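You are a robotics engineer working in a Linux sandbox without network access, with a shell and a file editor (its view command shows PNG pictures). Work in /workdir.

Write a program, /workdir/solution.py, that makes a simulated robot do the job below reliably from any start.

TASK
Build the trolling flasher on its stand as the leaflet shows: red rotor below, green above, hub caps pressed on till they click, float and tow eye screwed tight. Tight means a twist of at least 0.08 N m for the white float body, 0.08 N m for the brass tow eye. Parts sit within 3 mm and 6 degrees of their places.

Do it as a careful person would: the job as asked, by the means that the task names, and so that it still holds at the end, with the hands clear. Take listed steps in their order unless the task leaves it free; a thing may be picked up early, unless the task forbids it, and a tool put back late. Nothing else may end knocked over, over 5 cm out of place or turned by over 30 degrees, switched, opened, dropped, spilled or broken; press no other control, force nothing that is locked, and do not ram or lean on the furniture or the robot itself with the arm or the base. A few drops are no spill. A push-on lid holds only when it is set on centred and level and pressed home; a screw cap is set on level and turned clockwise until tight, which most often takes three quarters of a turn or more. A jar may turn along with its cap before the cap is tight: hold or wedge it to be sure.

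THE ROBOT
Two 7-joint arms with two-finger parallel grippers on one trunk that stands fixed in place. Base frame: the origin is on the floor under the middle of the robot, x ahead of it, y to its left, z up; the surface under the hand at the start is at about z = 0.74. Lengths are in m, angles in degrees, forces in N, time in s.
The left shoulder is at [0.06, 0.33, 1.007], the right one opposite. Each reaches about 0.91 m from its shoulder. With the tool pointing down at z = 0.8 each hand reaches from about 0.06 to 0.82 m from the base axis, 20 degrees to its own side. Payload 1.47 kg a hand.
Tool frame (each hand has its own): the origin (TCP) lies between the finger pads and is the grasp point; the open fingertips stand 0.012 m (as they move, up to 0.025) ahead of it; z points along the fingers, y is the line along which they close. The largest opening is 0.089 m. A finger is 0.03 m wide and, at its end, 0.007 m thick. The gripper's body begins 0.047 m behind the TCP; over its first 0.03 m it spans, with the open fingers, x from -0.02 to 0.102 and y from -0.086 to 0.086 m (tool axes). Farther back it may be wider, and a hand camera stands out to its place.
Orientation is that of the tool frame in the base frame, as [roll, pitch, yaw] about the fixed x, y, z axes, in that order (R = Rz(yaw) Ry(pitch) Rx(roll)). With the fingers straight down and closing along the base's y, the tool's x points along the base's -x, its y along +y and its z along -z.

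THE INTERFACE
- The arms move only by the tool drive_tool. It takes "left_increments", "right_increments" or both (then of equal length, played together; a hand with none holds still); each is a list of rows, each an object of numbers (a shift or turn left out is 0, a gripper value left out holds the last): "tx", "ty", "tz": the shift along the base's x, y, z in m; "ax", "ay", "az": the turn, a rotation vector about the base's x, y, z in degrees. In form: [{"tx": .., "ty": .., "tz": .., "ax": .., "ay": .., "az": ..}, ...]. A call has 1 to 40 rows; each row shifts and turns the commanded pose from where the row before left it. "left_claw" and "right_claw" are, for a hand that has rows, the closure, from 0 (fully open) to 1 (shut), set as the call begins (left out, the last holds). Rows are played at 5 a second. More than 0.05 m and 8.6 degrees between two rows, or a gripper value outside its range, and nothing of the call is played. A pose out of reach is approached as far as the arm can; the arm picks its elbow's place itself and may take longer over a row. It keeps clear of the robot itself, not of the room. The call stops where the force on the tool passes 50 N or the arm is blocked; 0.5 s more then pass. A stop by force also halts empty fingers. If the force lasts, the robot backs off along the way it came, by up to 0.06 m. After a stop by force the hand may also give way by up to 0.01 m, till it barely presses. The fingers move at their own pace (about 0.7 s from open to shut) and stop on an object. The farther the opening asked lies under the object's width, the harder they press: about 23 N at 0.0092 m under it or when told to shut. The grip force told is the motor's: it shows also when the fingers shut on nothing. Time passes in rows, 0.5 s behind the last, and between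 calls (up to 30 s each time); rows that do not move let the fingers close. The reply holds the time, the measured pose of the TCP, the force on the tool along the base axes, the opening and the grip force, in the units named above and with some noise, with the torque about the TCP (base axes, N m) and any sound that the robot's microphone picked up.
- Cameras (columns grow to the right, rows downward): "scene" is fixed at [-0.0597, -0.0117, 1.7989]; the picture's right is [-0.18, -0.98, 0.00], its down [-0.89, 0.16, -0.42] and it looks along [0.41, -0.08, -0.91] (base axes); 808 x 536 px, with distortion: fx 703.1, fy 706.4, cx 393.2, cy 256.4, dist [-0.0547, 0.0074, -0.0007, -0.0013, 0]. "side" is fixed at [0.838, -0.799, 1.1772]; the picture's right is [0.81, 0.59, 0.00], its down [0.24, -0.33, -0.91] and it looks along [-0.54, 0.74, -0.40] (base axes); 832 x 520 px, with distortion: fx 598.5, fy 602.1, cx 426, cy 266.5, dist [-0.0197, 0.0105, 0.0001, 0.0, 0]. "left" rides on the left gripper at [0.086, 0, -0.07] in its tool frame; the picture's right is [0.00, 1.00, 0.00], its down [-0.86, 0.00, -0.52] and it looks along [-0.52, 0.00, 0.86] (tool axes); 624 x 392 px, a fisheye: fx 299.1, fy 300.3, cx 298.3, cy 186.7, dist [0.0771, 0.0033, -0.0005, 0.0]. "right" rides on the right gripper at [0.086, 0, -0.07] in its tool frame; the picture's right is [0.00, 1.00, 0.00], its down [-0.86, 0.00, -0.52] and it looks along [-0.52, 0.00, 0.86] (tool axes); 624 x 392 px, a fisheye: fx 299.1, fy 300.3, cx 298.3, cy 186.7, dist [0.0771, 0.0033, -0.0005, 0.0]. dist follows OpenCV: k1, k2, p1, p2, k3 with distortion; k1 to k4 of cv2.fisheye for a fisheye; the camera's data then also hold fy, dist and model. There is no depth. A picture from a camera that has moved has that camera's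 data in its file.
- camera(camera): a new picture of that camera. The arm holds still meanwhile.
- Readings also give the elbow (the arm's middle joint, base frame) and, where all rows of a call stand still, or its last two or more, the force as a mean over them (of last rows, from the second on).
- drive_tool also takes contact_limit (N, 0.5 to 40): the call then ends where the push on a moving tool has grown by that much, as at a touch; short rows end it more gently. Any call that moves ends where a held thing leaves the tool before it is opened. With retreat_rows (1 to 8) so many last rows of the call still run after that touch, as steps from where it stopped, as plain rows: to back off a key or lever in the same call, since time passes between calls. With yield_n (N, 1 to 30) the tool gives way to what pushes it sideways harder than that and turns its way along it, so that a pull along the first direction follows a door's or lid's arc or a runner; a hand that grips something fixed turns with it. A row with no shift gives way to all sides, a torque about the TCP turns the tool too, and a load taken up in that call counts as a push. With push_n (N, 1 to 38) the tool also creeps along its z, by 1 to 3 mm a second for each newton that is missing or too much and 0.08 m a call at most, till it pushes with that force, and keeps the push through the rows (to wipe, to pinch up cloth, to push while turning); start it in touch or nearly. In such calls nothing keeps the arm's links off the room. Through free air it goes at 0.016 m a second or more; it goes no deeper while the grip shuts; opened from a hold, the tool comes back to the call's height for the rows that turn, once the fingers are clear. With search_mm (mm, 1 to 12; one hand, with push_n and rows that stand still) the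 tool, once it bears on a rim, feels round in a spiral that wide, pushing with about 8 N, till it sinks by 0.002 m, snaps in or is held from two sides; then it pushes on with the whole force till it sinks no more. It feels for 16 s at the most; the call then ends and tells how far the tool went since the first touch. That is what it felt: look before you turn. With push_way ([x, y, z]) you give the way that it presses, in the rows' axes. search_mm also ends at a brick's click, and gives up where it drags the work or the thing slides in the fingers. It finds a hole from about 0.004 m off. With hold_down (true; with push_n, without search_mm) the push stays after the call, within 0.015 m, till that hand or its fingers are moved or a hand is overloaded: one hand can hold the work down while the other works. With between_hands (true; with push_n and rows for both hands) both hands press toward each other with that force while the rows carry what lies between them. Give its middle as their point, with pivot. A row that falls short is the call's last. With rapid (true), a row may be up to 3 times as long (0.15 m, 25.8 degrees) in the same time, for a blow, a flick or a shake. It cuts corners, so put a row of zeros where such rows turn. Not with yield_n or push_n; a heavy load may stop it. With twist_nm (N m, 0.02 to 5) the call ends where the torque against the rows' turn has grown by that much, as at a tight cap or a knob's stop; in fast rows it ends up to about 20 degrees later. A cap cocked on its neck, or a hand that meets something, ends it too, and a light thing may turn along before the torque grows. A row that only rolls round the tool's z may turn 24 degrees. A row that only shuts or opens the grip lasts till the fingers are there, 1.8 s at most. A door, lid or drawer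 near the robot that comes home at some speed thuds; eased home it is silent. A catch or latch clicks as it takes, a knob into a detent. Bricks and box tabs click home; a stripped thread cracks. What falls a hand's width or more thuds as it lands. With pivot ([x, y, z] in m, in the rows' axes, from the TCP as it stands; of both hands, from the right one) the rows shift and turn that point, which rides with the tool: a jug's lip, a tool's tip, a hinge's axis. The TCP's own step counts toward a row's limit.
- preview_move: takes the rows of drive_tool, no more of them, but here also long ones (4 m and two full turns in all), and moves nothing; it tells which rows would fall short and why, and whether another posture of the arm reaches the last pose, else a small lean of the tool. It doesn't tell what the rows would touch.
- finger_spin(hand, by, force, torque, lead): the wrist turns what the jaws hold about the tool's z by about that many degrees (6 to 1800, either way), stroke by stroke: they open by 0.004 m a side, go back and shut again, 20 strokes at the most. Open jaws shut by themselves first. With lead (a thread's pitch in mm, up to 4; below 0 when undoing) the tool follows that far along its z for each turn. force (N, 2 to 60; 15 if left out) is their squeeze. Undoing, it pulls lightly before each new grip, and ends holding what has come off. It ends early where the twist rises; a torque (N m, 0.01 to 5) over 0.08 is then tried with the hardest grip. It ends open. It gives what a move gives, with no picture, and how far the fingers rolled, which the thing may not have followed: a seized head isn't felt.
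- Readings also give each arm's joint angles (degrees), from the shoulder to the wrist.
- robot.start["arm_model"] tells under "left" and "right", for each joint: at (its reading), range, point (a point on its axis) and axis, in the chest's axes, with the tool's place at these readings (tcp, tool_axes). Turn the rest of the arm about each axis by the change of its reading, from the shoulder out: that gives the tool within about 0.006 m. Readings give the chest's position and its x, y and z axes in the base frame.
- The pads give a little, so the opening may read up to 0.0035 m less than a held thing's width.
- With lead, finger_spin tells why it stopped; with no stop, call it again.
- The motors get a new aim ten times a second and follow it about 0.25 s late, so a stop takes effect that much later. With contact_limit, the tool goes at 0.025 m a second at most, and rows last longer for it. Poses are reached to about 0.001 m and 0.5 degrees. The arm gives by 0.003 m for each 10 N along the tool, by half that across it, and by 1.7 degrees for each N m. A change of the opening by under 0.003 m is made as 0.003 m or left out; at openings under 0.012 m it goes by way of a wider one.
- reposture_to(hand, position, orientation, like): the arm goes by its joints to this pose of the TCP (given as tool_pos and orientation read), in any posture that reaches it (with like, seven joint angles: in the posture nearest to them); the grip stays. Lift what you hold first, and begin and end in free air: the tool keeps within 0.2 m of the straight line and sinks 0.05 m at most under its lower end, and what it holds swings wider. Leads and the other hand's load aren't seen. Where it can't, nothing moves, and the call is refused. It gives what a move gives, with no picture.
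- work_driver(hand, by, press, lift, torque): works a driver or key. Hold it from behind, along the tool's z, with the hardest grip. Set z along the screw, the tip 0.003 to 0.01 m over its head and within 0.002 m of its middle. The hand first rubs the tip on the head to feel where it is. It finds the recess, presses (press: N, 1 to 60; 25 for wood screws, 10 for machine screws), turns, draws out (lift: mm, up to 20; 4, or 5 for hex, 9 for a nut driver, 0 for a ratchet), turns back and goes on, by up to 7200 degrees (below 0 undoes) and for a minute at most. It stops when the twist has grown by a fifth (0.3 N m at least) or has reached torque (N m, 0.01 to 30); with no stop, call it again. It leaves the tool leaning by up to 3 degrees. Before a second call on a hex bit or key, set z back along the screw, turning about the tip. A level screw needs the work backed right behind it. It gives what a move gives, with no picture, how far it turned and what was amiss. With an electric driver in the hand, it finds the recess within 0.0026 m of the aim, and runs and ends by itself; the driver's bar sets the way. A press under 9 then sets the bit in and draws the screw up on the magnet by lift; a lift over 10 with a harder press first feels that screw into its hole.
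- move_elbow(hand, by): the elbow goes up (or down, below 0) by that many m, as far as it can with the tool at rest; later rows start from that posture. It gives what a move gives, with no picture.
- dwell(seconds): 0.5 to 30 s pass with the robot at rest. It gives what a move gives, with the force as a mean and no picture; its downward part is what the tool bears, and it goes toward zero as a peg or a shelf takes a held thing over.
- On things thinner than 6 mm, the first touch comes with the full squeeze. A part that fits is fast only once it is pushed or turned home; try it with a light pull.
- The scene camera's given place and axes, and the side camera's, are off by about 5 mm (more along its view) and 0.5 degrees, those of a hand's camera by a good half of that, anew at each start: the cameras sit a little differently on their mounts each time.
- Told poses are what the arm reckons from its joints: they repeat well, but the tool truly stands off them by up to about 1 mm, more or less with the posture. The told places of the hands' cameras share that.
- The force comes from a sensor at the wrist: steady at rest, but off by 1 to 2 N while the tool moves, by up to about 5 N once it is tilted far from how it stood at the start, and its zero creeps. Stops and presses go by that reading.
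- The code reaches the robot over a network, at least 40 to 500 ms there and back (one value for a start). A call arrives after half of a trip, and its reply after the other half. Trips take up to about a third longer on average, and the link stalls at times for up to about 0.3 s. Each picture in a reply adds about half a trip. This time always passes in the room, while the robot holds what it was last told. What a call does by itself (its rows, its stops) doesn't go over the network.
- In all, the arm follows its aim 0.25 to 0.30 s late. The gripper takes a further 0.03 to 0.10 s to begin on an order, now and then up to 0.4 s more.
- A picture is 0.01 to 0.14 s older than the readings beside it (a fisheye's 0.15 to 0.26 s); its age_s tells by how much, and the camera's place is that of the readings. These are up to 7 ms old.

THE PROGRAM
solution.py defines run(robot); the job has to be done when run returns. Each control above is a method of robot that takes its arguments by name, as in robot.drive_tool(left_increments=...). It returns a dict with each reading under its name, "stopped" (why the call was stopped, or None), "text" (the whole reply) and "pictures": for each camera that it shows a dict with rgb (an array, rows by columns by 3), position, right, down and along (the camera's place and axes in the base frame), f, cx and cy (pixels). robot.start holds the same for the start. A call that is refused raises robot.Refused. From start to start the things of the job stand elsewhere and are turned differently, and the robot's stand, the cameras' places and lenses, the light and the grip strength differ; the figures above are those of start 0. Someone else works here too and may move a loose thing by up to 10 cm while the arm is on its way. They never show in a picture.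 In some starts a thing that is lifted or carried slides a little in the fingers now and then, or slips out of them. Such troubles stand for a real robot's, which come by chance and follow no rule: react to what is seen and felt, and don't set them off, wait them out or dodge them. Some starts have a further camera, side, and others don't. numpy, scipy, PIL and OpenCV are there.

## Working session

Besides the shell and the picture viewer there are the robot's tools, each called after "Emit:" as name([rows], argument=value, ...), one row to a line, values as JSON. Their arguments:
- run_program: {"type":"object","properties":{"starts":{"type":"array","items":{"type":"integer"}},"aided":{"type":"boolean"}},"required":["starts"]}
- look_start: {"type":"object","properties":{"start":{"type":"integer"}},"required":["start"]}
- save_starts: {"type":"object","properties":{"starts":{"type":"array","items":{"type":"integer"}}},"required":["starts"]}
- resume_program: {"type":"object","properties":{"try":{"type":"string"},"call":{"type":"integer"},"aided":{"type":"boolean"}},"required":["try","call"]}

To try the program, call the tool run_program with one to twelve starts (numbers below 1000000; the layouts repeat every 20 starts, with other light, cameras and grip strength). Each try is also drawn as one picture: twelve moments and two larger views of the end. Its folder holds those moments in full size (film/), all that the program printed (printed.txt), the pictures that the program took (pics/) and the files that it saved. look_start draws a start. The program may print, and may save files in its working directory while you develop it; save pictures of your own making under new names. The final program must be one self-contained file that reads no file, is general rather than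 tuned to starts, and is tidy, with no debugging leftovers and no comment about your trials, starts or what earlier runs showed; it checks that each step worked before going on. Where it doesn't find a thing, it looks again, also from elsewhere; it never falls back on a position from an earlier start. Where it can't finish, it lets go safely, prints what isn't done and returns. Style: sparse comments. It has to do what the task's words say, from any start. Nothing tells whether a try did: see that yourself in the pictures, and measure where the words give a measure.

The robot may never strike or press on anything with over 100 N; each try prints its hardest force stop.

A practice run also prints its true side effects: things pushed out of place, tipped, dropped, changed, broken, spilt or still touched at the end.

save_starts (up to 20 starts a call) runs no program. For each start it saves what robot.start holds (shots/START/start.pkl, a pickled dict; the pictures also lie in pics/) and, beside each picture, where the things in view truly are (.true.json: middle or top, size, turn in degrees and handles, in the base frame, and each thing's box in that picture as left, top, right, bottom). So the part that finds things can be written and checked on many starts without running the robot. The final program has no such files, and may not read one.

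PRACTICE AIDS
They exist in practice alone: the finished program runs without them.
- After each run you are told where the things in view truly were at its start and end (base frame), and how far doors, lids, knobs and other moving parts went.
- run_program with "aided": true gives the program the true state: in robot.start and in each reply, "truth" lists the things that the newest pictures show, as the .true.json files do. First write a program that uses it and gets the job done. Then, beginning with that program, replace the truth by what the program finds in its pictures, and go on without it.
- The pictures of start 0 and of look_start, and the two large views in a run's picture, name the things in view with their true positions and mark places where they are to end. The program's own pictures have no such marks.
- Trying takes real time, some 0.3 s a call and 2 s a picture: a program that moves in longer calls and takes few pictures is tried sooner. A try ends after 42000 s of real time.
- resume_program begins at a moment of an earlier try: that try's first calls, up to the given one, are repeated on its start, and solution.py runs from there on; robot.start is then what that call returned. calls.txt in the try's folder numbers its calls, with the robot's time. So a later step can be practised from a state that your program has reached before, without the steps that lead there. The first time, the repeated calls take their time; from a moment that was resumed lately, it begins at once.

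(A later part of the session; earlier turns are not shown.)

```bash
cd /workdir && cat src/a_geom.py src/b_shape.py src/c_parts.py src/d_view.py
```

```text
"""Builds the trolling flasher on its stand.

Parts are located by fitting their shapes to hand-camera pictures. A part that
cannot be picked up the way it has to be set on is passed from hand to hand.
Every part is measured again in the fingers, and checked once it is in place.
"""
import copy
import functools
import itertools
import math

import cv2
import numpy as np
from scipy.spatial import ConvexHull
from scipy.spatial.transform import Rotation

MM = 0.001
X, Y, Z = np.eye(3)
HANDS = ('left', 'right')
OTHER = {'left': 'right', 'right': 'left'}


# ---------------------------------------------------------------- geometry

def norm(v):
    return float(np.linalg.norm(v))


def unit(v):
    v = np.asarray(v, float)
    return v / (np.linalg.norm(v, axis=-1, keepdims=True) + 1e-12)


def turn(vector):
    """Rotation matrix of a rotation vector in degrees."""
    return cv2.Rodrigues(np.radians(np.asarray(vector, float)))[0]


def turn_of(R):
    return Rotation.from_matrix(R[:3, :3]).as_rotvec(degrees=True)


def angle(a, b):
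    return math.degrees(math.atan2(norm(np.cross(a, b)), float(np.dot(a, b))))


def heading(v):
    return math.degrees(math.atan2(v[1], v[0]))


def wrap(a, period=360.0):
    return (a + period / 2) % period - period / 2


def swing(a, b):
    """Smallest rotation that takes direction a to b."""
    axis = np.cross(a, b)
    if norm(axis) < 1e-9:
        axis = np.cross(a, X if abs(a[0]) < 0.9 else Y)
    return turn(unit(axis) * angle(a, b))


def pose(R=None, p=(0, 0, 0)):
    T = np.eye(4)
    if R is not None:
        T[:3, :3] = R
    T[:3, 3] = p
    return T


def inv(T):
    return pose(T[:3, :3].T, -T[:3, :3].T @ T[:3, 3])


def apply(T, points):
    return np.asarray(points) @ T[:3, :3].T + T[:3, 3]


def shifted(T, by):
    return pose(T[:3, :3], T[:3, 3] + by)


def turned(T, R, about):
    return pose(R @ T[:3, :3], about + R @ (T[:3, 3] - about))


def frame(y, z, p=(0, 0, 0)):
    y = unit(y)
    z = unit(z - y * np.dot(y, z))
    return pose(np.column_stack([np.cross(y, z), y, z]), p)


def pointing_down(yaw, p):
    """Tool pose with the fingers down and the camera looking towards yaw."""
    return pose(turn(Z * yaw) @ np.diag([-1.0, 1.0, -1.0]), p)


def gap(A, B):
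    return norm(A[:3, 3] - B[:3, 3]), norm(turn_of(A[:3, :3] @ B[:3, :3].T))


def between(A, B, s):
    R = turn(turn_of(B[:3, :3] @ A[:3, :3].T) * s) @ A[:3, :3]
    return pose(R, A[:3, 3] * (1 - s) + B[:3, 3] * s)


# ------------------------------------------------------------------ shapes

def box(x, y, z):
    return np.array(list(itertools.product(x, y, z)), float)


def lathe(*profile, sides=32):
    a = np.linspace(0, 2 * np.pi, sides, endpoint=False)
    return np.vstack([np.c_[r * np.cos(a), r * np.sin(a), np.full(sides, z)] for r, z in profile])


def oblong(x, y, z):
    return np.array([[x[0], y[0], z], [x[1], y[0], z], [x[1], y[1], z], [x[0], y[1], z]], float)


class Shape:
    """Convex solids (vertices in mm, colour), with the rims of holes drawn on them."""

    def __init__(self, solids, rims=(), spacing=1.5):
        self.solids, self.planes, self.rims, edges, skin = [], [], rims, [], []
        rng = np.random.default_rng(0)
        for vertices, colour in solids:
            V = vertices * MM
            hull = ConvexHull(V)
            eq = hull.equations
            self.solids.append((V[hull.vertices], colour))
            self.planes.append(eq[np.unique(np.round(eq, 5) + 0.0, axis=0, return_index=True)[1]])
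            for i, corners in enumerate(hull.simplices):
                for k, j in enumerate(hull.neighbors[i]):
                    bend = eq[i, :3] @ eq[j, :3]
                    if j > i and bend < 0.9999:
                        a, b = V[np.delete(corners, k)]
                        edges.append((a, b, eq[i, :3], eq[j, :3], bend < 0.6, colour))
            tri = V[hull.simplices]
            area = np.linalg.norm(np.cross(tri[:, 1] - tri[:, 0], tri[:, 2] - tri[:, 0]), axis=1) / 2
            count = int(area.sum() / (2 * spacing * MM) ** 2) + 20
            face = np.searchsorted(np.cumsum(area), (np.arange(count) + 0.5) * area.sum() / count)
            points = np.einsum('ij,ijk->ik', rng.dirichlet([1, 1, 1], count), tri[face])
            skin.append(np.c_[points, eq[face, :3], np.full((count, 2), (colour, area.sum() / count))])
        for loop, normal in rims:
            for a, b in zip(loop * MM, np.roll(loop, 1, 0) * MM):
                edges.append((a, b, normal, normal, True, HOLE))
        rows = []
        for a, b, n1, n2, sharp, colour in edges:
            count = max(1, round(norm(b - a) / (spacing * MM)))
            weight = min(1.0, norm(b - a) / (spacing * MM))
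            for s in (np.arange(count) + 0.5) / count:
                rows.append(np.r_[a + s * (b - a), unit(b - a), n1, n2, sharp, colour, weight])
        self.starts = np.cumsum([0] + [len(p) for p in self.planes[:-1]])
        self.planes = np.vstack(self.planes)
        rows, skin = np.array(rows), np.vstack(skin)
        rows = rows[self.distance(rows[:, :3]) > -0.1 * MM]
        skin = skin[self.distance(skin[:, :3] + skin[:, 3:6] * 0.1 * MM) > 0]
        self.edge, self.along, self.n1, self.n2 = rows[:, :3], rows[:, 3:6], rows[:, 6:9], rows[:, 9:12]
        self.sharp, self.edge_colour, self.weight = rows[:, 12] > 0, rows[:, 13].astype(int), rows[:, 14]
        self.skin, self.spacing = skin, spacing
        self.colours = np.array([colour for _, colour in solids])
        self.vertices = np.vstack([v for v, _ in self.solids])
        self.middle = (self.vertices.min(0) + self.vertices.max(0)) / 2
        self.half = self.vertices.max(0) - self.middle
        self.radius = np.linalg.norm(self.vertices - self.middle, axis=1).max()
        cloud = np.vstack([self.vertices, self.edge[self.sharp], skin[:, :3]])
        self.cloud = cloud[np.sort(np.unique(np.round(cloud / (2 * spacing * MM)), axis=0, return_index=True)[1])]

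    def distance(self, points):
        d = points @ self.planes[:, :3].T + self.planes[:, 3]
        return np.maximum.reduceat(d, self.starts, axis=1).min(1)

    def nearest(self, points, reach):
        """Least distance of the points from the shape, up to `reach`."""
        points = points[(np.abs(points - self.middle) < self.half + max(reach, 0)).all(1)]
        return min(reach, self.distance(points).min()) if len(points) else reach

    def depths(self, eye, rays):
        """How far each ray from the eye runs before it meets each solid."""
        slope = rays @ self.planes[:, :3].T
        t = -(self.planes[:, :3] @ eye + self.planes[:, 3] + 0.02 * MM) / np.where(slope == 0, 1e-12, slope)
        enter = np.maximum.reduceat(np.where(slope < 0, t, 0), self.starts, axis=1)
        leave = np.minimum.reduceat(np.where(slope < 0, 9, t), self.starts, axis=1)
        return np.where(enter < leave, enter, np.inf)

    def hides(self, eye, points, beyond=-0.25 * MM):
        """Whether the ray from the eye meets the shape before (or up to `beyond` behind) each point."""
        return self.depths(eye, unit(points - eye)).min(1) < np.linalg.norm(points - eye, axis=1) + beyond


def joined(bodies):
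    """One shape out of several (shape, pose) pairs."""
    return Shape([(apply(T, v) / MM, colour) for shape, T in bodies for v, colour in shape.solids],
                 [(apply(T, loop * MM) / MM, T[:3, :3] @ side) for shape, T in bodies for loop, side in shape.rims])


RED, GREEN, PINK, GOLD, ORANGE, PALE, GREY, WOOD, MAT, HOLE = range(10)
HOLE_RADIUS = 17 * MM


def bore(radius, height):
    return [(lathe((radius, height), sides=16), Z), (lathe((radius, 0), sides=16), -Z)]


def vane_shape(colour):
    x = np.array([11, 16, 23, 31, 40, 49, 58, 67, 75, 82.0])
    w = np.array([6.8, 9.65, 12.5, 14.4, 15.3, 14.9, 13.15, 10.1, 5.6, 0.3])
    leaf = np.vstack([np.c_[x, side * w, np.full(len(x), z)] for side in (-1, 1) for z in (-0.5, 0.5)])
    leaf = leaf @ turn(X * (30 if colour == RED else -30)).T + [0, 0, 5.5]
    peg = np.vstack([box((-4, 4), (-4, 4), (-9, 0)), oblong((-3, 3), (-3, 3), -10)])
    return Shape([(box((-7.5, 11), (-6, 6), (0, 11)), colour), (peg, colour), (leaf, PALE)])


def hub_shape(colour):
    holes = [(oblong((12.9, 21.1), (-4.1, 4.1), z) @ turn(Z * 90 * k).T, side)
             for k in range(4) for z, side in ((11.5, Z), (0, -Z))]
    return Shape([(lathe((28, 0), (28, 11.5), sides=64), colour), (lathe((7.5, 11.5), (7.5, 24)), colour)],
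                 holes + bore(2.8, 24), spacing=2)


def cap_shape(colour):
    return Shape([(lathe((23.5, 0), (23.5, 1.5), sides=64), colour), (lathe((8.7, 1.5), (8.7, 10.3)), colour)],
                 bore(2.6, 10.3), spacing=2)


def eye_shape():
    outline = ((6.4, 7.6), (13, 14.9), (11.7, 26.1), (7.2, 29.7))
    plate = np.array([(side * w, y, z) for w, z in outline for side in (-1, 1) for y in (-2, 2)])
    holes = [(lathe((3.6, 2), sides=16) @ turn(X * side * -90).T + [0, 0, 21.5], side * Y) for side in (-1, 1)]
    return Shape([(lathe((7, 0), (7, 8)), GOLD), (plate, GOLD)], holes)


def pins(*places):
    return [(box((x - 2, x + 2), (y - 2, y + 2), (12, 17)), WOOD) for x, y in places]


def finger_tip(opening):
    """How far (mm) the fingertips stand ahead of the tool's origin."""
    return math.sqrt(55 ** 2 - (opening / 2 - 8.98) ** 2) - 30.04


@functools.lru_cache(64)
def finger_shape(opening):
    tip, solids = finger_tip(opening), []
    for side in (-1, 1):
        a, b, c, d = side * (opening / 2 + np.array([0, 2.4, 7.2, 14]))
        for half, y, end in ((14.7, (a, b), tip - 1.2), (15, (b, c), tip)):
            solids.append((np.vstack([box((-half, half), y, (tip - 40, end - 1.5)), box((-13.3, 13.3), y, (end,))]), GREY))
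        solids.append((box((-7, 7), (c, d), (tip - 40, tip - 11)), GREY))
    return Shape(solids)


@functools.lru_cache(64)
def link_shape(opening):
    """The links behind the fingers, and the gripper's housing."""
    tip, half = finger_tip(opening), opening / 2
    swung = math.atan2(half - 8.98, tip + 30.04) - math.atan2(35.5, 42)
    elbow = np.array([35, -91]) + np.array([[52, 20], [40, -2]]) @ turn(Z * -math.degrees(swung))[:2, :2].T
    link = [(half + 3, tip - 40), (half + 16, tip - 38), (half + 34, tip - 58), (14, -76), (35, -98), *elbow]
    solids = [np.array([(x, side * y, z) for y, z in link for x in (-15, 15)]) for side in (-1, 1)]
    return Shape([(vertices, GREY) for vertices in solids + [box((-22, 32), (-53, 53), (-110, -47))]], spacing=6)


def gripper(T, opening):
    opening = max(0, round(opening * 2) / 2)
    return [(finger_shape(opening), T), (link_shape(opening), T), (WRIST, T)]


WRIST = Shape([(vertices, GREY) for vertices in (
    lathe((45, -290), (45, -100), sides=12), box((-57, -22), (-18, 18), (-122, -85)), box((69, 104), (-16, 16), (-93, -57)),
    np.vstack([box((30, 45), (-7, 7), (-132, -118)), box((78, 92), (-7, 7), (-90, -76))]))], spacing=8)
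BEAD = Shape([(lathe((6, 0), (7.4, 1.5), (7.4, 10.5), (6, 12)), PINK)], bore(3.6, 12), spacing=1.2)
KEEL = Shape([(box((-18, 18), (-6, 6), (0, 32)), GOLD), (lathe((2.5, 32), (2.5, 86), (1.7, 87), sides=16), PALE)])
FLOAT = Shape([(lathe((8, 0), (8, 7.4)), GOLD), (lathe((8.3, 7.4), (15, 15), (15, 21)), PALE),
               (lathe((15, 21), (15, 29)), ORANGE), (lathe((15, 29), (15, 35), (7.3, 44)), PALE),
               (lathe((2.5, 44), (2.5, 110), (1.7, 111), sides=16), PALE)])
EYE = eye_shape()
STAND = Shape([(box((-60, 60), (-60, 60), (0, 14)), GREY), (box((-28.2, 28.2), (-15.3, 15.3), (14, 33)), PALE)],
              [(oblong((-18.4, 18.4), (-6.4, 6.4), 33), Z)], spacing=3)
BOARD = [(box((-115, 115), (-130, 130), (0, 12)), WOOD), (box((18, 42), (-120, 120), (12, 24)), WOOD)]
TRAY = Shape(BOARD + pins((-80, 95), (-80, 45), (-25, 82)), spacing=5)
KEEL_TRAY = Shape(BOARD + pins((-80, -45), (-80, -95)) + [(box((-45, -15), (-108, -52), (12, 24)), WOOD)], spacing=5)
RACK_SEATS = [pose(None, np.array([30, y, 24]) * MM) for y in (-93, -31, 31, 93)]
KEEL_SEAT = pose(turn(Z * 90), np.array([-30, -80, 13]) * MM)


# ------------------------------------------------------------------ vision

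LUMA_CHROMA = np.array([[0.3, 0.5, 0.2], [1.0, -1.0, 0.0], [0.35, 0.35, -0.7]], np.float32)


# Colours as lines in the plane of log(red / green) and log(blue / green), with the mat's colour as the reference.
MAT_TINT = np.array([-0.14, -0.16, 4.58], np.float32)
TINTS = {MAT: [(-0.16, -0.16), (-0.1, -0.16)],
         GREY: [(0.02, -0.02), (0.12, -0.15)],
         WOOD: [(0.18, -0.3), (0.28, -0.43)],
         GREEN: [(-0.27, -0.3), (-1.2, -0.75), (-0.6, -1.2), (-0.2, -0.45)],
         RED: [(0.6, -0.12), (1.6, -0.25), (1.4, -0.7), (0.75, -0.25)],
         PINK: [(0.38, 0.02), (0.8, 0.22), (1.5, 0.55)],
         GOLD: [(0.15, -0.7), (0.2, -1.7), (0.48, -1.5), (0.33, -0.7)],
         ORANGE: [(0.5, -0.5), (0.8, -0.9)]}


def tint_table():
    grid = np.stack(np.meshgrid(*[(np.arange(256) - 128) / 64] * 2, indexing='ij'), -1)
    far = np.full((256, 256, HOLE + 1), 99.0)
    for colour, line in TINTS.items():
        for a, b in itertools.pairwise(np.array(line)):
            s = np.clip((grid - a) @ (b - a) / norm(b - a) ** 2, 0, 1)
            far[..., colour] = np.minimum(far[..., colour], np.linalg.norm(grid - a - s[..., None] * (b - a), axis=2))
    share = np.exp((far.min(2, keepdims=True) - far) / 0.025)
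    return (share / share.sum(2, keepdims=True)).astype(np.float32)


TINT_TABLE = tint_table()


def tints(rgb):
    log = np.log(cv2.GaussianBlur(rgb.astype(np.float32), (0, 0), 0.6) + 8)
    return np.dstack([log[..., 0] - log[..., 1], log[..., 2] - log[..., 1], log[..., 1]])


def colour_cast(images):
    t = np.vstack([tints(rgb)[::4, ::4].reshape(-1, 3) for rgb in images])
    mat = (t[:, 0] < -0.04) & (t[:, 0] > -0.35) & (np.abs(t[:, 1] + 0.16) < 0.15) & (t[:, 2] > 3.8)
    return np.median(t[mat], 0) - MAT_TINT if mat.sum() > 200 else np.zeros(3, np.float32)


def sample(image, uv):
    flat = uv.reshape(-1, 1, 2).astype(np.float32)
    flat = np.pad(flat, ((0, -len(flat) % 64), (0, 0), (0, 0))).reshape(-1, 64, 2)
    out = cv2.remap(image, flat, None, cv2.INTER_LINEAR, borderMode=cv2.BORDER_REPLICATE)
    return out.reshape(-1, *image.shape[2:])[:uv.size // 2].reshape(*uv.shape[:-1], *image.shape[2:])


class View:
    """A picture with the camera's pose. `hands` and `blockers` are (shape, pose) pairs known to stand in it."""

    def __init__(self, picture, cast=0.0):
        axes = np.array([picture['right'], picture['down'], picture['along']], float).T
        self.T = pose(Rotation.from_matrix(axes).as_matrix(), picture['position'])
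        self.focal = np.array([picture['f'], picture['fy']], float)
        self.centre = np.array([picture['cx'], picture['cy']], float)
        self.dist = np.array(picture['dist'], float)
        self.fisheye = picture['model'] == 'fisheye'
        self.rgb = np.asarray(picture['rgb'])
        self.size = np.array(self.rgb.shape[1::-1])
        self.signal = cv2.GaussianBlur(self.rgb.astype(np.float32), (0, 0), 0.5) @ LUMA_CHROMA.T
        self.cast, self.hands, self.blockers = cast, [], []
        self.claimed = np.zeros(self.rgb.shape[:2], np.uint16)

    def codes(self):
        t = tints(self.rgb) - self.cast
        return np.clip(t * [64, 64, 255 / 0.4] + [128.5, 128.5, -3.6 * 255 / 0.4], 0, 255).astype(np.uint8)

    def share(self, colours, at=...):
        """How far pixels belong to the colours."""
        a, b, light = np.moveaxis(self.codes[at], -1, 0)
        pale = np.equal(colours, PALE)
        return TINT_TABLE[a, b, np.where(pale, GREY, colours)] * np.where(pale, light / np.float32(255), 1)

    def free(self, colours, at=...):
        return self.claimed[at] >> colours & 1 == 0

    @property
    def eye(self):
        return self.T[:3, 3]

    def stretch(self, t):
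        k, s = self.dist, t * t
        if self.fisheye:
            return 1 + s * (k[0] + s * (k[1] + s * (k[2] + s * k[3])))
        return 1 + s * (k[0] + s * k[1])

    def project(self, points):
        q = (points - self.eye) @ self.T[:3, :3]
        r = np.hypot(q[..., 0], q[..., 1]) + 1e-12
        t = np.arctan2(r, q[..., 2])
        t = np.minimum(t, 1.6) if self.fisheye else np.tan(np.minimum(t, 1.0))
        return q[..., :2] * (t * self.stretch(t) / r)[..., None] * self.focal + self.centre

    def rays(self, uv):
        xy = (np.asarray(uv, float) - self.centre) / self.focal
        r = np.hypot(xy[..., 0], xy[..., 1]) + 1e-12
        t = r
        for _ in range(10):
            t = r / self.stretch(t)
        t = t if self.fisheye else np.arctan(t)
        return np.concatenate([xy * (np.sin(t) / r)[..., None], np.cos(t)[..., None]], -1) @ self.T[:3, :3].T

    def on_level(self, uv, z):
        ray = self.rays(uv)
        return self.eye + ray * ((z - self.eye[2]) / np.minimum(ray[..., 2], -1e-3))[..., None]

    def shows(self, points, margin=3, sunk=0.8 * MM):
        uv = self.project(points)
        ok = ((uv > margin) & (uv < self.size - 1 - margin)).all(-1)
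        for shape, T in self.hands + self.blockers:
            eye, local = apply(inv(T), self.eye), apply(inv(T), points)
            near = ok & (np.linalg.norm(np.cross(unit(local - eye), shape.middle - eye), axis=1) < shape.radius)
            if near.any():
                ok[near] = ~shape.hides(eye, local[near], -sunk)
        return ok

    def cover(self, shape, T, samples=1500):
        """Pixels that the shape covers, its colour there, and the area (square mm) that each stands for."""
        uv = self.project(apply(T, shape.vertices))
        size = norm(apply(T, shape.middle) - self.eye) / self.focal[0]
        step = max(1, round(shape.radius / size / math.sqrt(samples)))
        low, high = np.maximum(uv.min(0) - 2, 0) // step * step, np.minimum(uv.max(0) + 3, self.size)
        uv = np.mgrid[int(low[0]):max(int(high[0]), int(low[0])):step, int(low[1]):max(int(high[1]), int(low[1])):step]
        uv = uv.reshape(2, -1).T
        rays = self.rays(uv)
        depths = shape.depths(apply(inv(T), self.eye), rays @ T[:3, :3])
        i = np.flatnonzero(np.isfinite(depths.min(1)))
        i = i[self.shows(self.eye + rays[i] * depths[i].min(1)[:, None])]
        return uv[i], shape.colours[depths[i].argmin(1)], (step * size / MM) ** 2

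    def agreement(self, uv, colours):
        u, v = np.clip(uv[..., 0], 0, self.size[0] - 1), np.clip(uv[..., 1], 0, self.size[1] - 1)
        counts = self.free(colours, (v, u)) & (u == uv[..., 0]) & (v == uv[..., 1])
        return counts * (2 * self.share(colours, (v, u)) - 1)

    def claim(self, shape, T):
        """Marks the shape's pixels as explained."""
        for vertices, colour in shape.solids:
            points = apply(T, vertices)
            if ((points - self.eye) @ self.T[:3, 2]).min() > 0.01:
                mask = np.zeros(self.rgb.shape[:2], np.uint8)
                hull = cv2.convexHull(self.project(points).round().astype(np.int32))
                cv2.polylines(cv2.fillConvexPoly(mask, hull, 1), [hull], True, 1, 4)
                for c in {PINK: (PINK, RED), GREY: (GREY, PALE), ORANGE: (ORANGE, GOLD)}.get(colour, (colour,)):
                    self.claimed[mask > 0] |= 1 << c


class Outline:
    """The edges of a shape that a view shows, and where the picture has them."""

    def __init__(self, view, shape, T):
        eye = apply(inv(T), view.eye)
        ray = unit(shape.edge - eye)
        f1, f2 = (ray * shape.n1).sum(1), (ray * shape.n2).sum(1)
        limb = f1 * f2 < 0
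        i = np.flatnonzero(limb | (shape.sharp & (np.maximum(f1, f2) < -0.12)))
        i = i[np.abs((ray[i] * shape.along[i]).sum(1)) < 0.95]
        i = i[~shape.hides(eye, shape.edge[i])]
        self.possible = shape.weight[i].sum()
        i = i[view.shows(apply(T, shape.edge[i]))]
        side = unit(np.cross(shape.along[i], ray[i]))
        side *= np.where((side * (shape.n1[i] + shape.n2[i])).sum(1) < 0, -1, 1)[:, None]
        self.view, self.index = view, i
        self.points, self.side = shape.edge[i], side
        self.colour, self.weight = shape.edge_colour[i], shape.weight[i]
        self.outer = limb[i] & ~shape.hides(eye, self.points + side * 0.7 * MM, 1.0)
        self.uv = view.project(apply(T, self.points))
        self.tangent = unit(view.project(apply(T, self.points + shape.along[i] * 0.1 * MM)) - self.uv)
        self.across = self.tangent[:, ::-1] * [1, -1]
        step = ((view.project(apply(T, self.points + side * 0.1 * MM)) - self.uv) * self.across).sum(1)
        self.across *= np.sign(step)[:, None]
        self.scale = np.abs(step) / (0.1 * MM)

    def measure(self, reach):
        """Sets each point's offset (pixels) to the likeliest edge within reach, and that edge's strength."""
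        s = np.arange(-reach - 1.5, reach + 1.6, 0.5)
        line = self.uv[:, None] + self.across[:, None] * s[:, None]
        colours = sum(sample(self.view.signal, line + k * self.tangent[:, None]) for k in (-1, 0, 1)) / 3
        slope = np.linalg.norm(colours[:, 3:] - colours[:, :-3], axis=2) / (0.4 + colours[:, 2:-1, 0] / 200)
        s = (s[3:] + s[:-3])[1:-1] / 2
        before, here, after = slope[:, :-2], slope[:, 1:-1], slope[:, 2:]
        merit = np.where((here >= before) & (here > after), np.sqrt(here), 0) * np.exp(-(s / reach) ** 2)
        k = merit.argmax(1)
        n = np.arange(len(k))
        a, b, c = before[n, k], here[n, k], after[n, k]
        self.offset = s[k] + np.clip(0.25 * (a - c) / np.minimum(a - 2 * b + c, -1e-6), -0.3, 0.3)
        self.strength = np.where(merit[n, k] > 0, np.clip((b - 3) / 15, 0, 1), 0)

    def search(self, reach):
        """Sets the offsets by the one shift of the whole outline that lays it best on edges."""
        s = np.arange(-1.5 * reach - 2, 1.5 * reach + 2.1, 0.5)
        colours = sample(self.view.signal, self.uv[:, None] + self.across[:, None] * s[:, None])
        slope = np.linalg.norm(colours[:, 3:] - colours[:, :-3], axis=2) / (0.4 + colours[:, 2:-1, 0] / 200)
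        shifts = np.mgrid[-reach:reach + 1, -reach:reach + 1].reshape(2, -1).T
        offsets = shifts @ self.across.T
        found = np.clip((slope - 3) / 15, 0, 1)[np.arange(len(slope)), ((offsets - s[0] - 0.5) * 2).astype(int)]
        merit = found @ (self.weight * np.where(self.outer | (self.colour == HOLE), 1, 0.5))
        best = (merit * (1 - 0.1 * (shifts ** 2).sum(1) / reach ** 2)).argmax()
        self.offset, self.strength = offsets[best], found[best]
```

```bash
cd /workdir && cat src/e_fit.py src/f_find.py src/g_room.py
```

```text
def refine(shape, T, views, reaches=(6, 4, 3, 2, 2), slack=(20, 20, 20, 40, 40, 40), axes=None, play=0.0,
           pivot=None, inner=0.6):
    """Moves the pose until the shape's edges lie on those of the pictures.

    `slack` is how far (mm, degrees) it may be off, along and about `axes`;
    `play` is how far (mm) the cameras may disagree with each other.
    """
    start, count = T, len(views)
    pivot = shape.middle if pivot is None else pivot
    A = np.kron(np.eye(2), np.eye(3) if axes is None else axes)
    prior = A @ np.diag(1 / (np.array(slack) * np.repeat([MM, np.pi / 180], 3)) ** 2) @ A.T
    offsets = np.zeros((count, 3))
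    for reach in reaches:
        middle = apply(T, pivot)
        rows, misses, weights = [], [], []
        for k, view in enumerate(views):
            line = Outline(view, shape, shifted(T, offsets[k]))
            if len(line.uv) < 4:
                continue
            (line.search if reach > 6 else line.measure)(reach)
            side = line.side @ T[:3, :3].T
            J = np.zeros((len(side), 6 + 3 * count))
            J[:, :3] = J[:, 6 + 3 * k:9 + 3 * k] = side
            J[:, 3:6] = np.cross(apply(T, line.points) - middle, side)
            rows.append(J * line.scale[:, None])
            misses.append(line.offset)
            weights.append(line.weight * line.strength * np.where(line.outer, 1.0, inner))
        if not rows:
            break
        J, miss, weight = np.vstack(rows), np.concatenate(misses), np.concatenate(weights)
        P = np.eye(6 + 3 * count) / (max(play, 1e-3) * MM) ** 2
        P[:6, :6] = prior
        away = np.r_[middle - apply(start, pivot), np.radians(turn_of(T @ inv(start))), offsets.ravel()]
        x = np.zeros(len(P))
        for width in (0.6, 0.3, 0.2):
            w = weight / (1 + ((miss - J @ x) / (width * reach)) ** 2) ** 2 / 0.8 ** 2
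            x = np.linalg.solve((J.T * w) @ J + P, (J.T * w) @ miss - P @ away)
        T = shifted(turned(T, turn(np.degrees(x[3:6])), middle), x[:3])
        offsets += x[6:].reshape(-1, 3)
    return T, offsets


MOUNT = pose(Rotation.from_euler('xyz', [-31.14, 0, 90], degrees=True).as_matrix(), [0.0863, 0, -0.0705])
KNUCKLES = Shape([(box((-20, 20), (-90, 90), (-47, -21)), GREY)], spacing=20)


def calibrate(views, opening):
    """Where a hand's camera truly sits in the tool frame, from the open fingers in its pictures."""
    view = copy.copy(views[0])
    view.signal = sum(v.signal for v in views) / len(views)
    view.T, view.hands, view.blockers = MOUNT, [], [(KNUCKLES, np.eye(4))]
    fingers = finger_shape(opening)
    line = Outline(view, fingers, np.eye(4))
    points, across = line.points[line.outer][::2], line.across[line.outer][::2]
    best = np.zeros(3)
    for step, probe in ((2 * MM, 4), (0.5 * MM, 1.5)):
        shifts = best + step * box(*[range(-4, 5)] * 3)
        uv = view.project(points + shifts[:, None])
        contrast = sample(view.signal, uv + probe * across)[..., 0] - sample(view.signal, uv - probe * across)[..., 0]
        best = shifts[contrast.clip(-5, 15).mean(1).argmax()]
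    T = refine(fingers, pose(None, best), [view], (3, 2, 2, 1.5), (3, 3, 3, 0.25, 0.25, 0.25), pivot=view.eye, inner=0)[0]
    return inv(T) @ MOUNT


# ----------------------------------------------------------- finding parts

TABLE = 0.74


def orientations(axes, spins, period=360, along=Z):
    """Rotations that point `along` all round the sphere, each with several turns about it."""
    k = np.arange(axes)
    tilt, azimuth = np.arccos(1 - 2 * k / (axes - 1)), k * 2.39996
    spin = Rotation.from_rotvec(np.outer(np.arange(spins) * period / spins, Z), degrees=True).as_matrix()
    R = Rotation.from_euler('yz', np.c_[tilt, azimuth]).as_matrix()[:, None] @ spin
    return R.reshape(-1, 3, 3) @ (np.eye(3) if along is Z else swing(along, Z))


SIGHTS = orientations(120, 1)[:, :, 2]


class Kind:
    """A sort of part.

    `core` (mm) is the middle of its thickest piece, which has the colour `colour` and looks `girth` mm thick.
    It repeats itself every `spin` degrees about its z (0: round) and lies at rest with one of `ups` upward.
    """

    def __init__(self, name, shape, colour, core, girth, turns, spin, ups):
        self.name, self.shape, self.colour = name, shape, colour
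        self.sort = name.split()[-1]
        self.core, self.girth, self.turns, self.spin, self.ups = np.array(core) * MM, girth, turns, spin, ups
        probes = []
        for c in set(shape.colours):
            skin = shape.skin[shape.skin[:, 6] == c]
            skin = skin[np.lexsort(np.round(skin[:, [0, 3, 4, 5]].T / [[0.001], [0.7], [0.7], [0.7]]))]
            probes.append(skin[np.unique(np.linspace(0, len(skin) - 1, 56).astype(int))])
            probes[-1][:, 7] *= skin[:, 7].sum() / probes[-1][:, 7].sum() / MM ** 2 * (0.5 if c == PALE else 1)
        probes = np.vstack(probes)
        self.probes, self.probe_colours = probes[:, :3] - self.core, probes[:, 6].astype(int)
        self.probe_areas = np.array([np.maximum(probes[:, 3:6] @ sight, 0) * probes[:, 7]
                                     * ~shape.hides(sight, probes[:, :3]) for sight in SIGHTS])
        height = {'vane': 11, 'hub': 11.5, 'cap': 1.5}.get(self.sort)
        self.flip = height and pose(turn(X * 180), Z * height * MM)


class Thing:
    def __init__(self, kind, T, lie='free', merit=0.0):
        self.kind, self.shape, self.T, self.lie, self.merit = kind, kind.shape, T, lie, merit

    @property
    def core(self):
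        return apply(self.T, self.kind.core)


VANE_TURNS, DISC_TURNS = orientations(260, 12, along=X), orientations(60, 1)
KINDS = {kind.name: kind for kind in [
    Kind('keel', KEEL, GOLD, (0, 0, 16), (4, 20), orientations(150, 8, 180), 180, (Z, X, Y)),
    Kind('bead', BEAD, PINK, (0, 0, 6), (3, 10), DISC_TURNS, 0, (Z, X)),
    Kind('float', FLOAT, PALE, (0, 0, 25), (8, 20), orientations(500, 1), 0, (Z,)),
    Kind('eye', EYE, GOLD, (0, 0, 17), (2.4, 16), orientations(80, 6, 180), 180, (Z, unit([0, 0.97, -0.22]))),
    *[kind for name, colour in (('red', RED), ('green', GREEN)) for kind in (
        Kind(name + ' hub', hub_shape(colour), colour, (0, 0, 7), (7, 34), DISC_TURNS, 90, (Z, -Z)),
        Kind(name + ' cap', cap_shape(colour), colour, (0, 0, 2), (7, 28), DISC_TURNS, 0, (Z, -Z)),
        Kind(name + ' vane', vane_shape(colour), colour, (1.5, 0, 4), (3, 13), VANE_TURNS, 360, ()))]]}


def judge(shape, T, views, offsets=None):
    """How well the pictures bear a pose out.

    Gives a merit, the shares of its colours and of its edges that are there, and the edges' part of the merit.
    """
    sums = np.full(4, 1e-6)
    for k, view in enumerate(views):
        S = T if offsets is None else shifted(T, offsets[k])
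        uv, colours, area = view.cover(shape, S)
        weight = area * np.where(colours == PALE, 0.5, 1)
        sums[:2] += view.agreement(uv, colours) @ weight, weight.sum()
        line = Outline(view, shape, S)
        if len(line.uv) > 3:
            line.measure(2)
            weight = line.weight * shape.spacing * np.where(line.outer | (line.colour == HOLE), 1, 0.5)
            sums[2:] += (line.strength * np.exp(-(line.offset / 0.9) ** 2)) @ weight, weight.sum()
    agree, area, found, length = sums / len(views)
    return agree + 3 * (found - 0.4 * length), (1 + agree / area) / 2, found / length, found - 0.4 * length


def rough_merit(kind, R, core, views, room):
    """Colour agreement for many poses at once, given by rotation and place of the core."""
    points = core[:, None] + kind.probes @ R.transpose(0, 2, 1)
    merit = 0
    for view in views:
        areas = kind.probe_areas[((view.eye - core.mean(0)) @ R @ SIGHTS.T).argmax(1)]
        merit = merit + (view.agreement((view.project(points) + 0.5).astype(int), kind.probe_colours) * areas).sum(1)
    merit = merit / len(views)
    sunk = np.maximum(0, -room.support(points[:, ::2]).min(1) / MM - 2)
    return merit - np.abs(merit) * np.minimum(0.04 * sunk, 1)


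def guesses(kind, core, views, room, R, count, flat=False):
    """Distinct poses near a place that the colours speak for, starting from the rotations R."""
    rng, found = np.random.default_rng(0), []
    merit = rough_merit(kind, R, np.tile(core, (len(R), 1)), views, room)
    while len(found) < count and merit.max() > -1e9:
        best, place = R[merit.argmax()], core
        alike = R[:, :, 2] @ best[:, 2] > 0.85
        if kind.spin > 90:
            side = R[:, :, 0] @ best[:, 0]
            alike &= (np.abs(side) if kind.spin == 180 else side) > 0.85
        merit[alike] = -np.inf
        for size in (1, 1, 0.7, 0.5, 0.3, 0.2):
            steps = rng.normal(size=(40, 6)) * size * (np.arange(40) > 0)[:, None] * ((0, 0, 1, 1, 1, 0) if flat else 1)
            tried = Rotation.from_rotvec(steps[:, :3] * 8, degrees=True).as_matrix() @ best
            places = place + steps[:, 3:] * 2.5 * MM
            value = rough_merit(kind, tried, places, views, room)
            best, place = tried[value.argmax()], places[value.argmax()]
        found.append((value.max(), kind, pose(best, place - best @ kind.core), 'flat' if flat else 'free'))
    return found


def candidates(kind, core, views, room):
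    """Rough poses of a part near a place: lying anyhow, flat on a support, or in a socket."""
    lowest = ((kind.shape.vertices - kind.core) @ kind.turns[:, 2].T).min(0) + core[2]
    found = guesses(kind, core, views, room, kind.turns[lowest > min(TABLE - 0.015, np.quantile(lowest, 0.8))], 6)
    for up, level in itertools.product(kind.ups, room.LEVELS):
        height = level - ((kind.shape.vertices - kind.core) @ up).min()
        if abs(height - core[2]) < 0.014:
            yaws = [0] if kind.spin <= 90 and abs(up[2]) == 1 else range(0, 360, 12)
            R = np.array([turn(Z * yaw) @ swing(up, Z) for yaw in yaws])
            found += guesses(kind, np.r_[core[:2], height], views, room, R, 1, flat=True)
    seats = [T for T in room.seats(kind) if norm(apply(T, kind.core) - core) < 0.014]
    return found, [(kind, T, 'seated') for T in seats]


def best_spin(kind, T, views):
    """A hub's turn about its axis: where its four holes are darkest."""
    spins = np.arange(0, 90, 3.0)
    a = np.radians(spins[:, None] + 90 * np.arange(4)).ravel()
    up = (views[0].eye - T[:3, 3]) @ T[:3, 2] > 0
    points = apply(T, np.c_[HOLE_RADIUS * np.cos(a), HOLE_RADIUS * np.sin(a), np.full(len(a), 0.0115 * up)])
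    light = 0
    for view in views:
        seen = view.shows(points) & ~kind.shape.hides(apply(inv(T), view.eye), apply(inv(T), points))
        value = np.log(sample(view.signal, view.project(points))[:, 0] + 8)
        if seen.any():
            light = light + np.where(seen, value - value[seen].mean(), 0)
    light = np.broadcast_to(light, len(a)).reshape(-1, 4).sum(1)
    return T @ pose(turn(Z * spins[sum(np.roll(light, k) for k in range(-3, 4)).argmin()]))


SLACKS = {'free': (5, 5, 5, 20, 20, 20), 'flat': (5, 5, 0.3, 0.2, 0.2, 20), 'seated': (3, 3, 0.4, 1.5, 1.5, 4)}


def settle(kind, T, lie, views, room):
    """Fits a rough pose closely. A pose that is at rest counts for more, one that floats or sinks in for less."""
    T = refine(kind.shape, T, views, (4, 3, 2), SLACKS[lie], play=0.7)[0]
    if kind.spin == 90:
        T = best_spin(kind, T, views)
    T, offsets = refine(kind.shape, T, views, (2.5, 2, 2), SLACKS[lie], play=0.7)
    merit, colours, edges, _ = judge(kind.shape, T, views, offsets)
    clear = 0 if lie == 'seated' else room.support(apply(T, kind.shape.cloud)).min() / MM
    merit *= (1 if lie == 'free' else 1.06) - np.clip(0.04 * (abs(clear) - 1.5), 0, 0.15 if clear > 0 else 0.9)
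    return Thing(kind, T, lie, merit if colours > 0.7 and edges > 0.3 else 0)


def identify(kinds, core, views, room, known=None):
    """The kind and pose that explain the pictures best near a place."""
    rough, poses = [], [(known.kind, known.T, known.lie)] if known else []
    for kind in kinds:
        found, seated = candidates(kind, core, views, room)
        rough += found
        poses += seated
    rough.sort(key=lambda r: -r[0])
    rough = [r[1:] for r in rough if r[0] >= rough[0][0] - 0.3 * abs(rough[0][0])]
    poses += [r for r in rough if r[2] == 'free'][:4] + [r for r in rough if r[2] == 'flat'][:3]
    best = max((settle(*p, views, room) for p in poses), key=lambda thing: thing.merit)
    if best.kind.flip is None:
        return best
    return max(best, settle(best.kind, best.T @ best.kind.flip, 'free', views, room), key=lambda thing: thing.merit)


def views_of(point, views, count=5):
    seeing = [v for v in views if v.shows(point[None], 10, 8 * MM)[0]]
    return sorted(seeing, key=lambda v: norm(v.eye - point))[:count]


def patches(colour, views, allowed):
    """Middles and half widths (mm) of the unexplained patches of a colour, widest first."""
    depth = []
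    for view in views:
        share = view.share(colour) + (view.share(ORANGE) if colour == PALE else 0)
        mask = cv2.morphologyEx(((share > 0.5) & view.free(colour)).astype(np.uint8), cv2.MORPH_CLOSE, np.ones((3, 3)))
        depth.append(cv2.GaussianBlur(cv2.distanceTransform(mask, cv2.DIST_L2, 5), (0, 0), 1))

    def width(points):
        widths = np.full((len(views), len(points)), np.nan)
        for view, d, row in zip(views, depth, widths):
            far = np.linalg.norm(points - view.eye, axis=1)
            if far.min() < 0.45:
                seen = view.shows(points, 6) & (far < 0.45)
                row[seen] = (sample(d, view.project(points)) * far / view.focal[0] / MM)[seen]
        count = np.isfinite(widths).sum(0)
        return np.where(count > 1, (np.nansum(np.sqrt(widths), 0) / np.maximum(count, 1)) ** 2, 0)

    found = []
    for view, d in zip(views, depth):
        v, u = np.nonzero((d == cv2.dilate(d, np.ones((15, 15)))) & (d > (6 if colour == PALE else 2)))
        rough = view.on_level(np.c_[u, v], TABLE + 0.015)
        for k in np.flatnonzero(allowed(rough) & (np.linalg.norm(rough - view.eye, axis=1) < 0.42)):
            if any(norm(np.cross(p - view.eye, unit(rough[k] - view.eye))) < (w + 3) * MM for p, w in found):
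                continue
            points = view.on_level(np.c_[u, v][k], TABLE + np.arange(3, 60, 3) * MM)
            points = points[width(points).argmax()] + 2 * MM * box(*[range(-2, 3)] * 3)
            widths = width(points)
            if widths.max() > 2.4 and allowed(points[widths.argmax()][None])[0]:
                found.append((points[widths.argmax()], widths.max()))
    return sorted(found, key=lambda f: -f[1])


def find_things(kinds, views, room):
    things = []
    for view in views:
        uv = np.moveaxis(np.indices(view.size[::-1] // 4)[::-1], 0, -1) * 4 + 2
        outside = cv2.resize(1 - room.allows(view.on_level(uv, TABLE)).astype(np.uint16), view.size.tolist(),
                             interpolation=cv2.INTER_NEAREST)
        view.claimed |= outside << PALE
    for colour in (RED, GREEN, PINK, PALE, GOLD):
        tried = []
        while any(kind.colour == colour for kind in kinds):
            before = len(things)
            for core, width in patches(colour, views, room.allows):
                fitting = [k for k in kinds if k.colour == colour and k.girth[0] < width < k.girth[1]]
                near = views_of(core, views)
                taken = any(t.shape.distance(apply(inv(t.T), core[None]))[0] < 2 * MM for t in things)
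                if not fitting or len(near) < 2 or taken or any(norm(core - p) < 5 * MM for p in tried):
                    continue
                tried.append(core)
                thing = identify(fitting, core, near, room)
                if thing.merit > 60:
                    things.append(thing)
                    for view in views:
                        view.claim(thing.shape, thing.T)
            if len(things) == before:
                break
    return things


# ---------------------------------------------------------------- the room

class Ground:
    """The table seen from above, as several pictures show it together."""

    CELL, CORNER, SIZE = 0.004, np.array([0.1, -0.8]), (225, 425)

    def __init__(self, views):
        self.xy = np.moveaxis(np.indices(self.SIZE), 0, -1) * self.CELL + self.CORNER
        points = np.dstack([self.xy, np.full(self.SIZE, TABLE + 0.008)]).reshape(-1, 3)
        seen = np.zeros((len(points), 3), np.float32)
        for view in views:
            uv = view.project(points).round().astype(int)
            ok = ((uv >= 0) & (uv < view.size)).all(1)
            if view.fisheye:
                ok &= np.linalg.norm(points - view.eye, axis=1) < 0.55
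            seen[ok] += view.share(np.array([MAT, WOOD, GREY]), (uv[ok, 1:], uv[ok, :1]))
        mat, wood, grey = np.moveaxis(seen.reshape(*self.SIZE, 3), -1, 0)
        self.wood = (wood > 0.5) & (wood > mat)
        self.mat = (mat > 0.5) & (mat > 0.15 * grey) & ~self.wood
        self.grey = (grey > 0.5) & ~self.mat & ~self.wood

    @classmethod
    def cells(cls, points):
        i = np.clip(((points[..., :2] - cls.CORNER) / cls.CELL + 0.5).astype(int), 0, np.array(cls.SIZE) - 1)
        return i[..., 0], i[..., 1]

    def local(self, T):
        return np.moveaxis((self.xy - T[:2, 3]) @ T[:2, :2], -1, 0)

    def match(self, inside, outside, x, y, yaws):
        """Best pose of a rectangle that is filled with one thing and bordered by another, and how well it fits."""
        half = int((math.hypot(max(np.abs(x)), y) + 0.03) / self.CELL)
        grid = np.moveaxis(np.mgrid[-half:half + 1, -half:half + 1], 0, -1) * self.CELL
        best = (-1, None)
        for yaw in yaws:
            a, b = np.moveaxis(grid @ turn(Z * yaw)[:2, :2], -1, 0)
            out = np.maximum(np.maximum(x[0] - a, a - x[1]), np.abs(b) - y)
            fit = 0
            for image, kernel in ((inside, (out < 0) & (out > -0.04)), (outside, (out > 0) & (out < 0.02) & (a < x[2]))):
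                fit = fit + cv2.filter2D(image.astype(np.float32), -1, kernel / kernel.sum() / 2,
                                         borderType=cv2.BORDER_CONSTANT)
            i = np.unravel_index(fit.argmax(), fit.shape)
            if fit[i] > best[0]:
                best = (fit[i], pose(turn(Z * yaw), [*self.xy[i], TABLE]))
        return best

    def trays(self):
        found, wood = [], self.wood.copy()
        for _ in range(2):
            fit, T = self.match(wood, self.mat, (-0.115, 0.115, 1), 0.13, range(-42, 43, 6))
            a, b = self.local(T)
            wood[(np.abs(a) < 0.14) & (np.abs(b) < 0.15)] = False
            if fit > 0.55:
                found.append(T)
        return sorted(found, key=lambda T: -T[1, 3])

    def stand(self):
        fit, T = self.match(self.grey, self.mat | self.wood, (-0.06, 0.06, 1), 0.06, range(0, 90, 6))
        return T if fit > 0.7 else None

    def heights(self):
        """Height map of the tall things round the work: leaflet, bin and wall."""
        clear = cv2.morphologyEx((self.mat | self.wood).astype(np.uint8), cv2.MORPH_OPEN, np.ones((4, 4)))
        clear = cv2.morphologyEx(clear, cv2.MORPH_CLOSE, np.ones((38, 38)), borderValue=0)
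        middle = np.median(self.xy[self.wood & (self.xy[..., 0] < 0.75)][:, 0])
        height = np.where((cv2.dilate(1 - clear, np.ones((7, 7))) > 0) & (self.xy[..., 0] > middle), 0.12, 0)
        fit, leaflet = self.match(self.grey & (self.xy[..., 0] > middle), self.mat, (0, 0.06, 0.02), 0.21,
                                  range(-24, 25, 2))
        a, b = self.local(leaflet)
        zone = (a > -0.03) & (a < 0.3) & (np.abs(b) < 0.26)
        height[zone] = np.where(np.abs(b) < 0.225, np.clip((a + 0.006) * 1.73, 0, 0.29), 0)[zone]
        left = self.xy[0, np.flatnonzero(clear.sum(0) > 10).max(), 1]
        height[self.xy[..., 1] > left + 0.01] = 2
        clear[(a > -0.005) & (np.abs(b) < 0.225)] = 0
        return TABLE + height, clear > 0


def fit_flat(shape, T, views, turns):
    """Fits a thing that stands on the table, trying each of the turns that its outline leaves open."""
    near, fits = views_of(T[:3, 3], views, 6), []
    for a in turns:
        S, offsets = refine(shape, T @ pose(turn(Z * a)), near, (6, 4, 3, 2), (8, 8, 0.02, 0.01, 0.01, 8), play=0.7)
        fits.append((judge(shape, S, near, offsets)[3], pose(turn(Z * heading(S[:3, 0])), [*S[:2, 3], TABLE])))
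    return max(fits, key=lambda fit: fit[0])


class Room:
    """The table with the trays and the stand that parts lie on, and the tall things round it."""

    LEVELS = TABLE + np.array([0, 12, 24]) * MM

    def __init__(self, ground):
        self.heights, self.open = ground.heights()
        self.trays, self.stand = [], None

    def fit_trays(self, places, views):
        fits = [[fit_flat(shape, T, views, (0, 180)) for shape in (TRAY, KEEL_TRAY)] for T in places]
        gains = [holder[0] - plain[0] for plain, holder in fits]
        self.trays = [(KEEL_TRAY, fit[1][1]) if gain == max(gains) else (TRAY, fit[0][1]) for fit, gain in zip(fits, gains)]

    @property
    def fixtures(self):
        return self.trays + ([] if self.stand is None else [(STAND, self.stand)])

    def allows(self, points):
        return self.open[Ground.cells(points)]

    def above(self, points):
        """Roughly how far the points are from the table and the tall things."""
        height = self.heights[Ground.cells(points)]
        return (points[..., 2] - height) * np.where(height > TABLE, 0.5, 1)

    def support(self, points):
        """How far the points are from what parts lie on."""
        flat = points.reshape(-1, 3)
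        d = flat[:, 2] - TABLE
        for shape, T in self.fixtures if d.min() < 0.06 else ():
            local = apply(inv(T), flat)
            near = (np.abs(local - shape.middle) < shape.half + 0.025).all(1)
            if near.any():
                d[near] = np.minimum(d[near], shape.distance(local[near]))
        return d.reshape(points.shape[:-1])

    def distance(self, points):
        return np.minimum(self.above(points), self.support(points))

    def seats(self, kind):
        """Poses in which a part stands in a socket."""
        if kind.sort == 'vane':
            return [T @ seat @ pose(turn(Z * a)) for _, T in self.trays for seat in RACK_SEATS for a in (0, 180)]
        return [T @ KEEL_SEAT for shape, T in self.trays if shape is KEEL_TRAY and kind.sort == 'keel']
```

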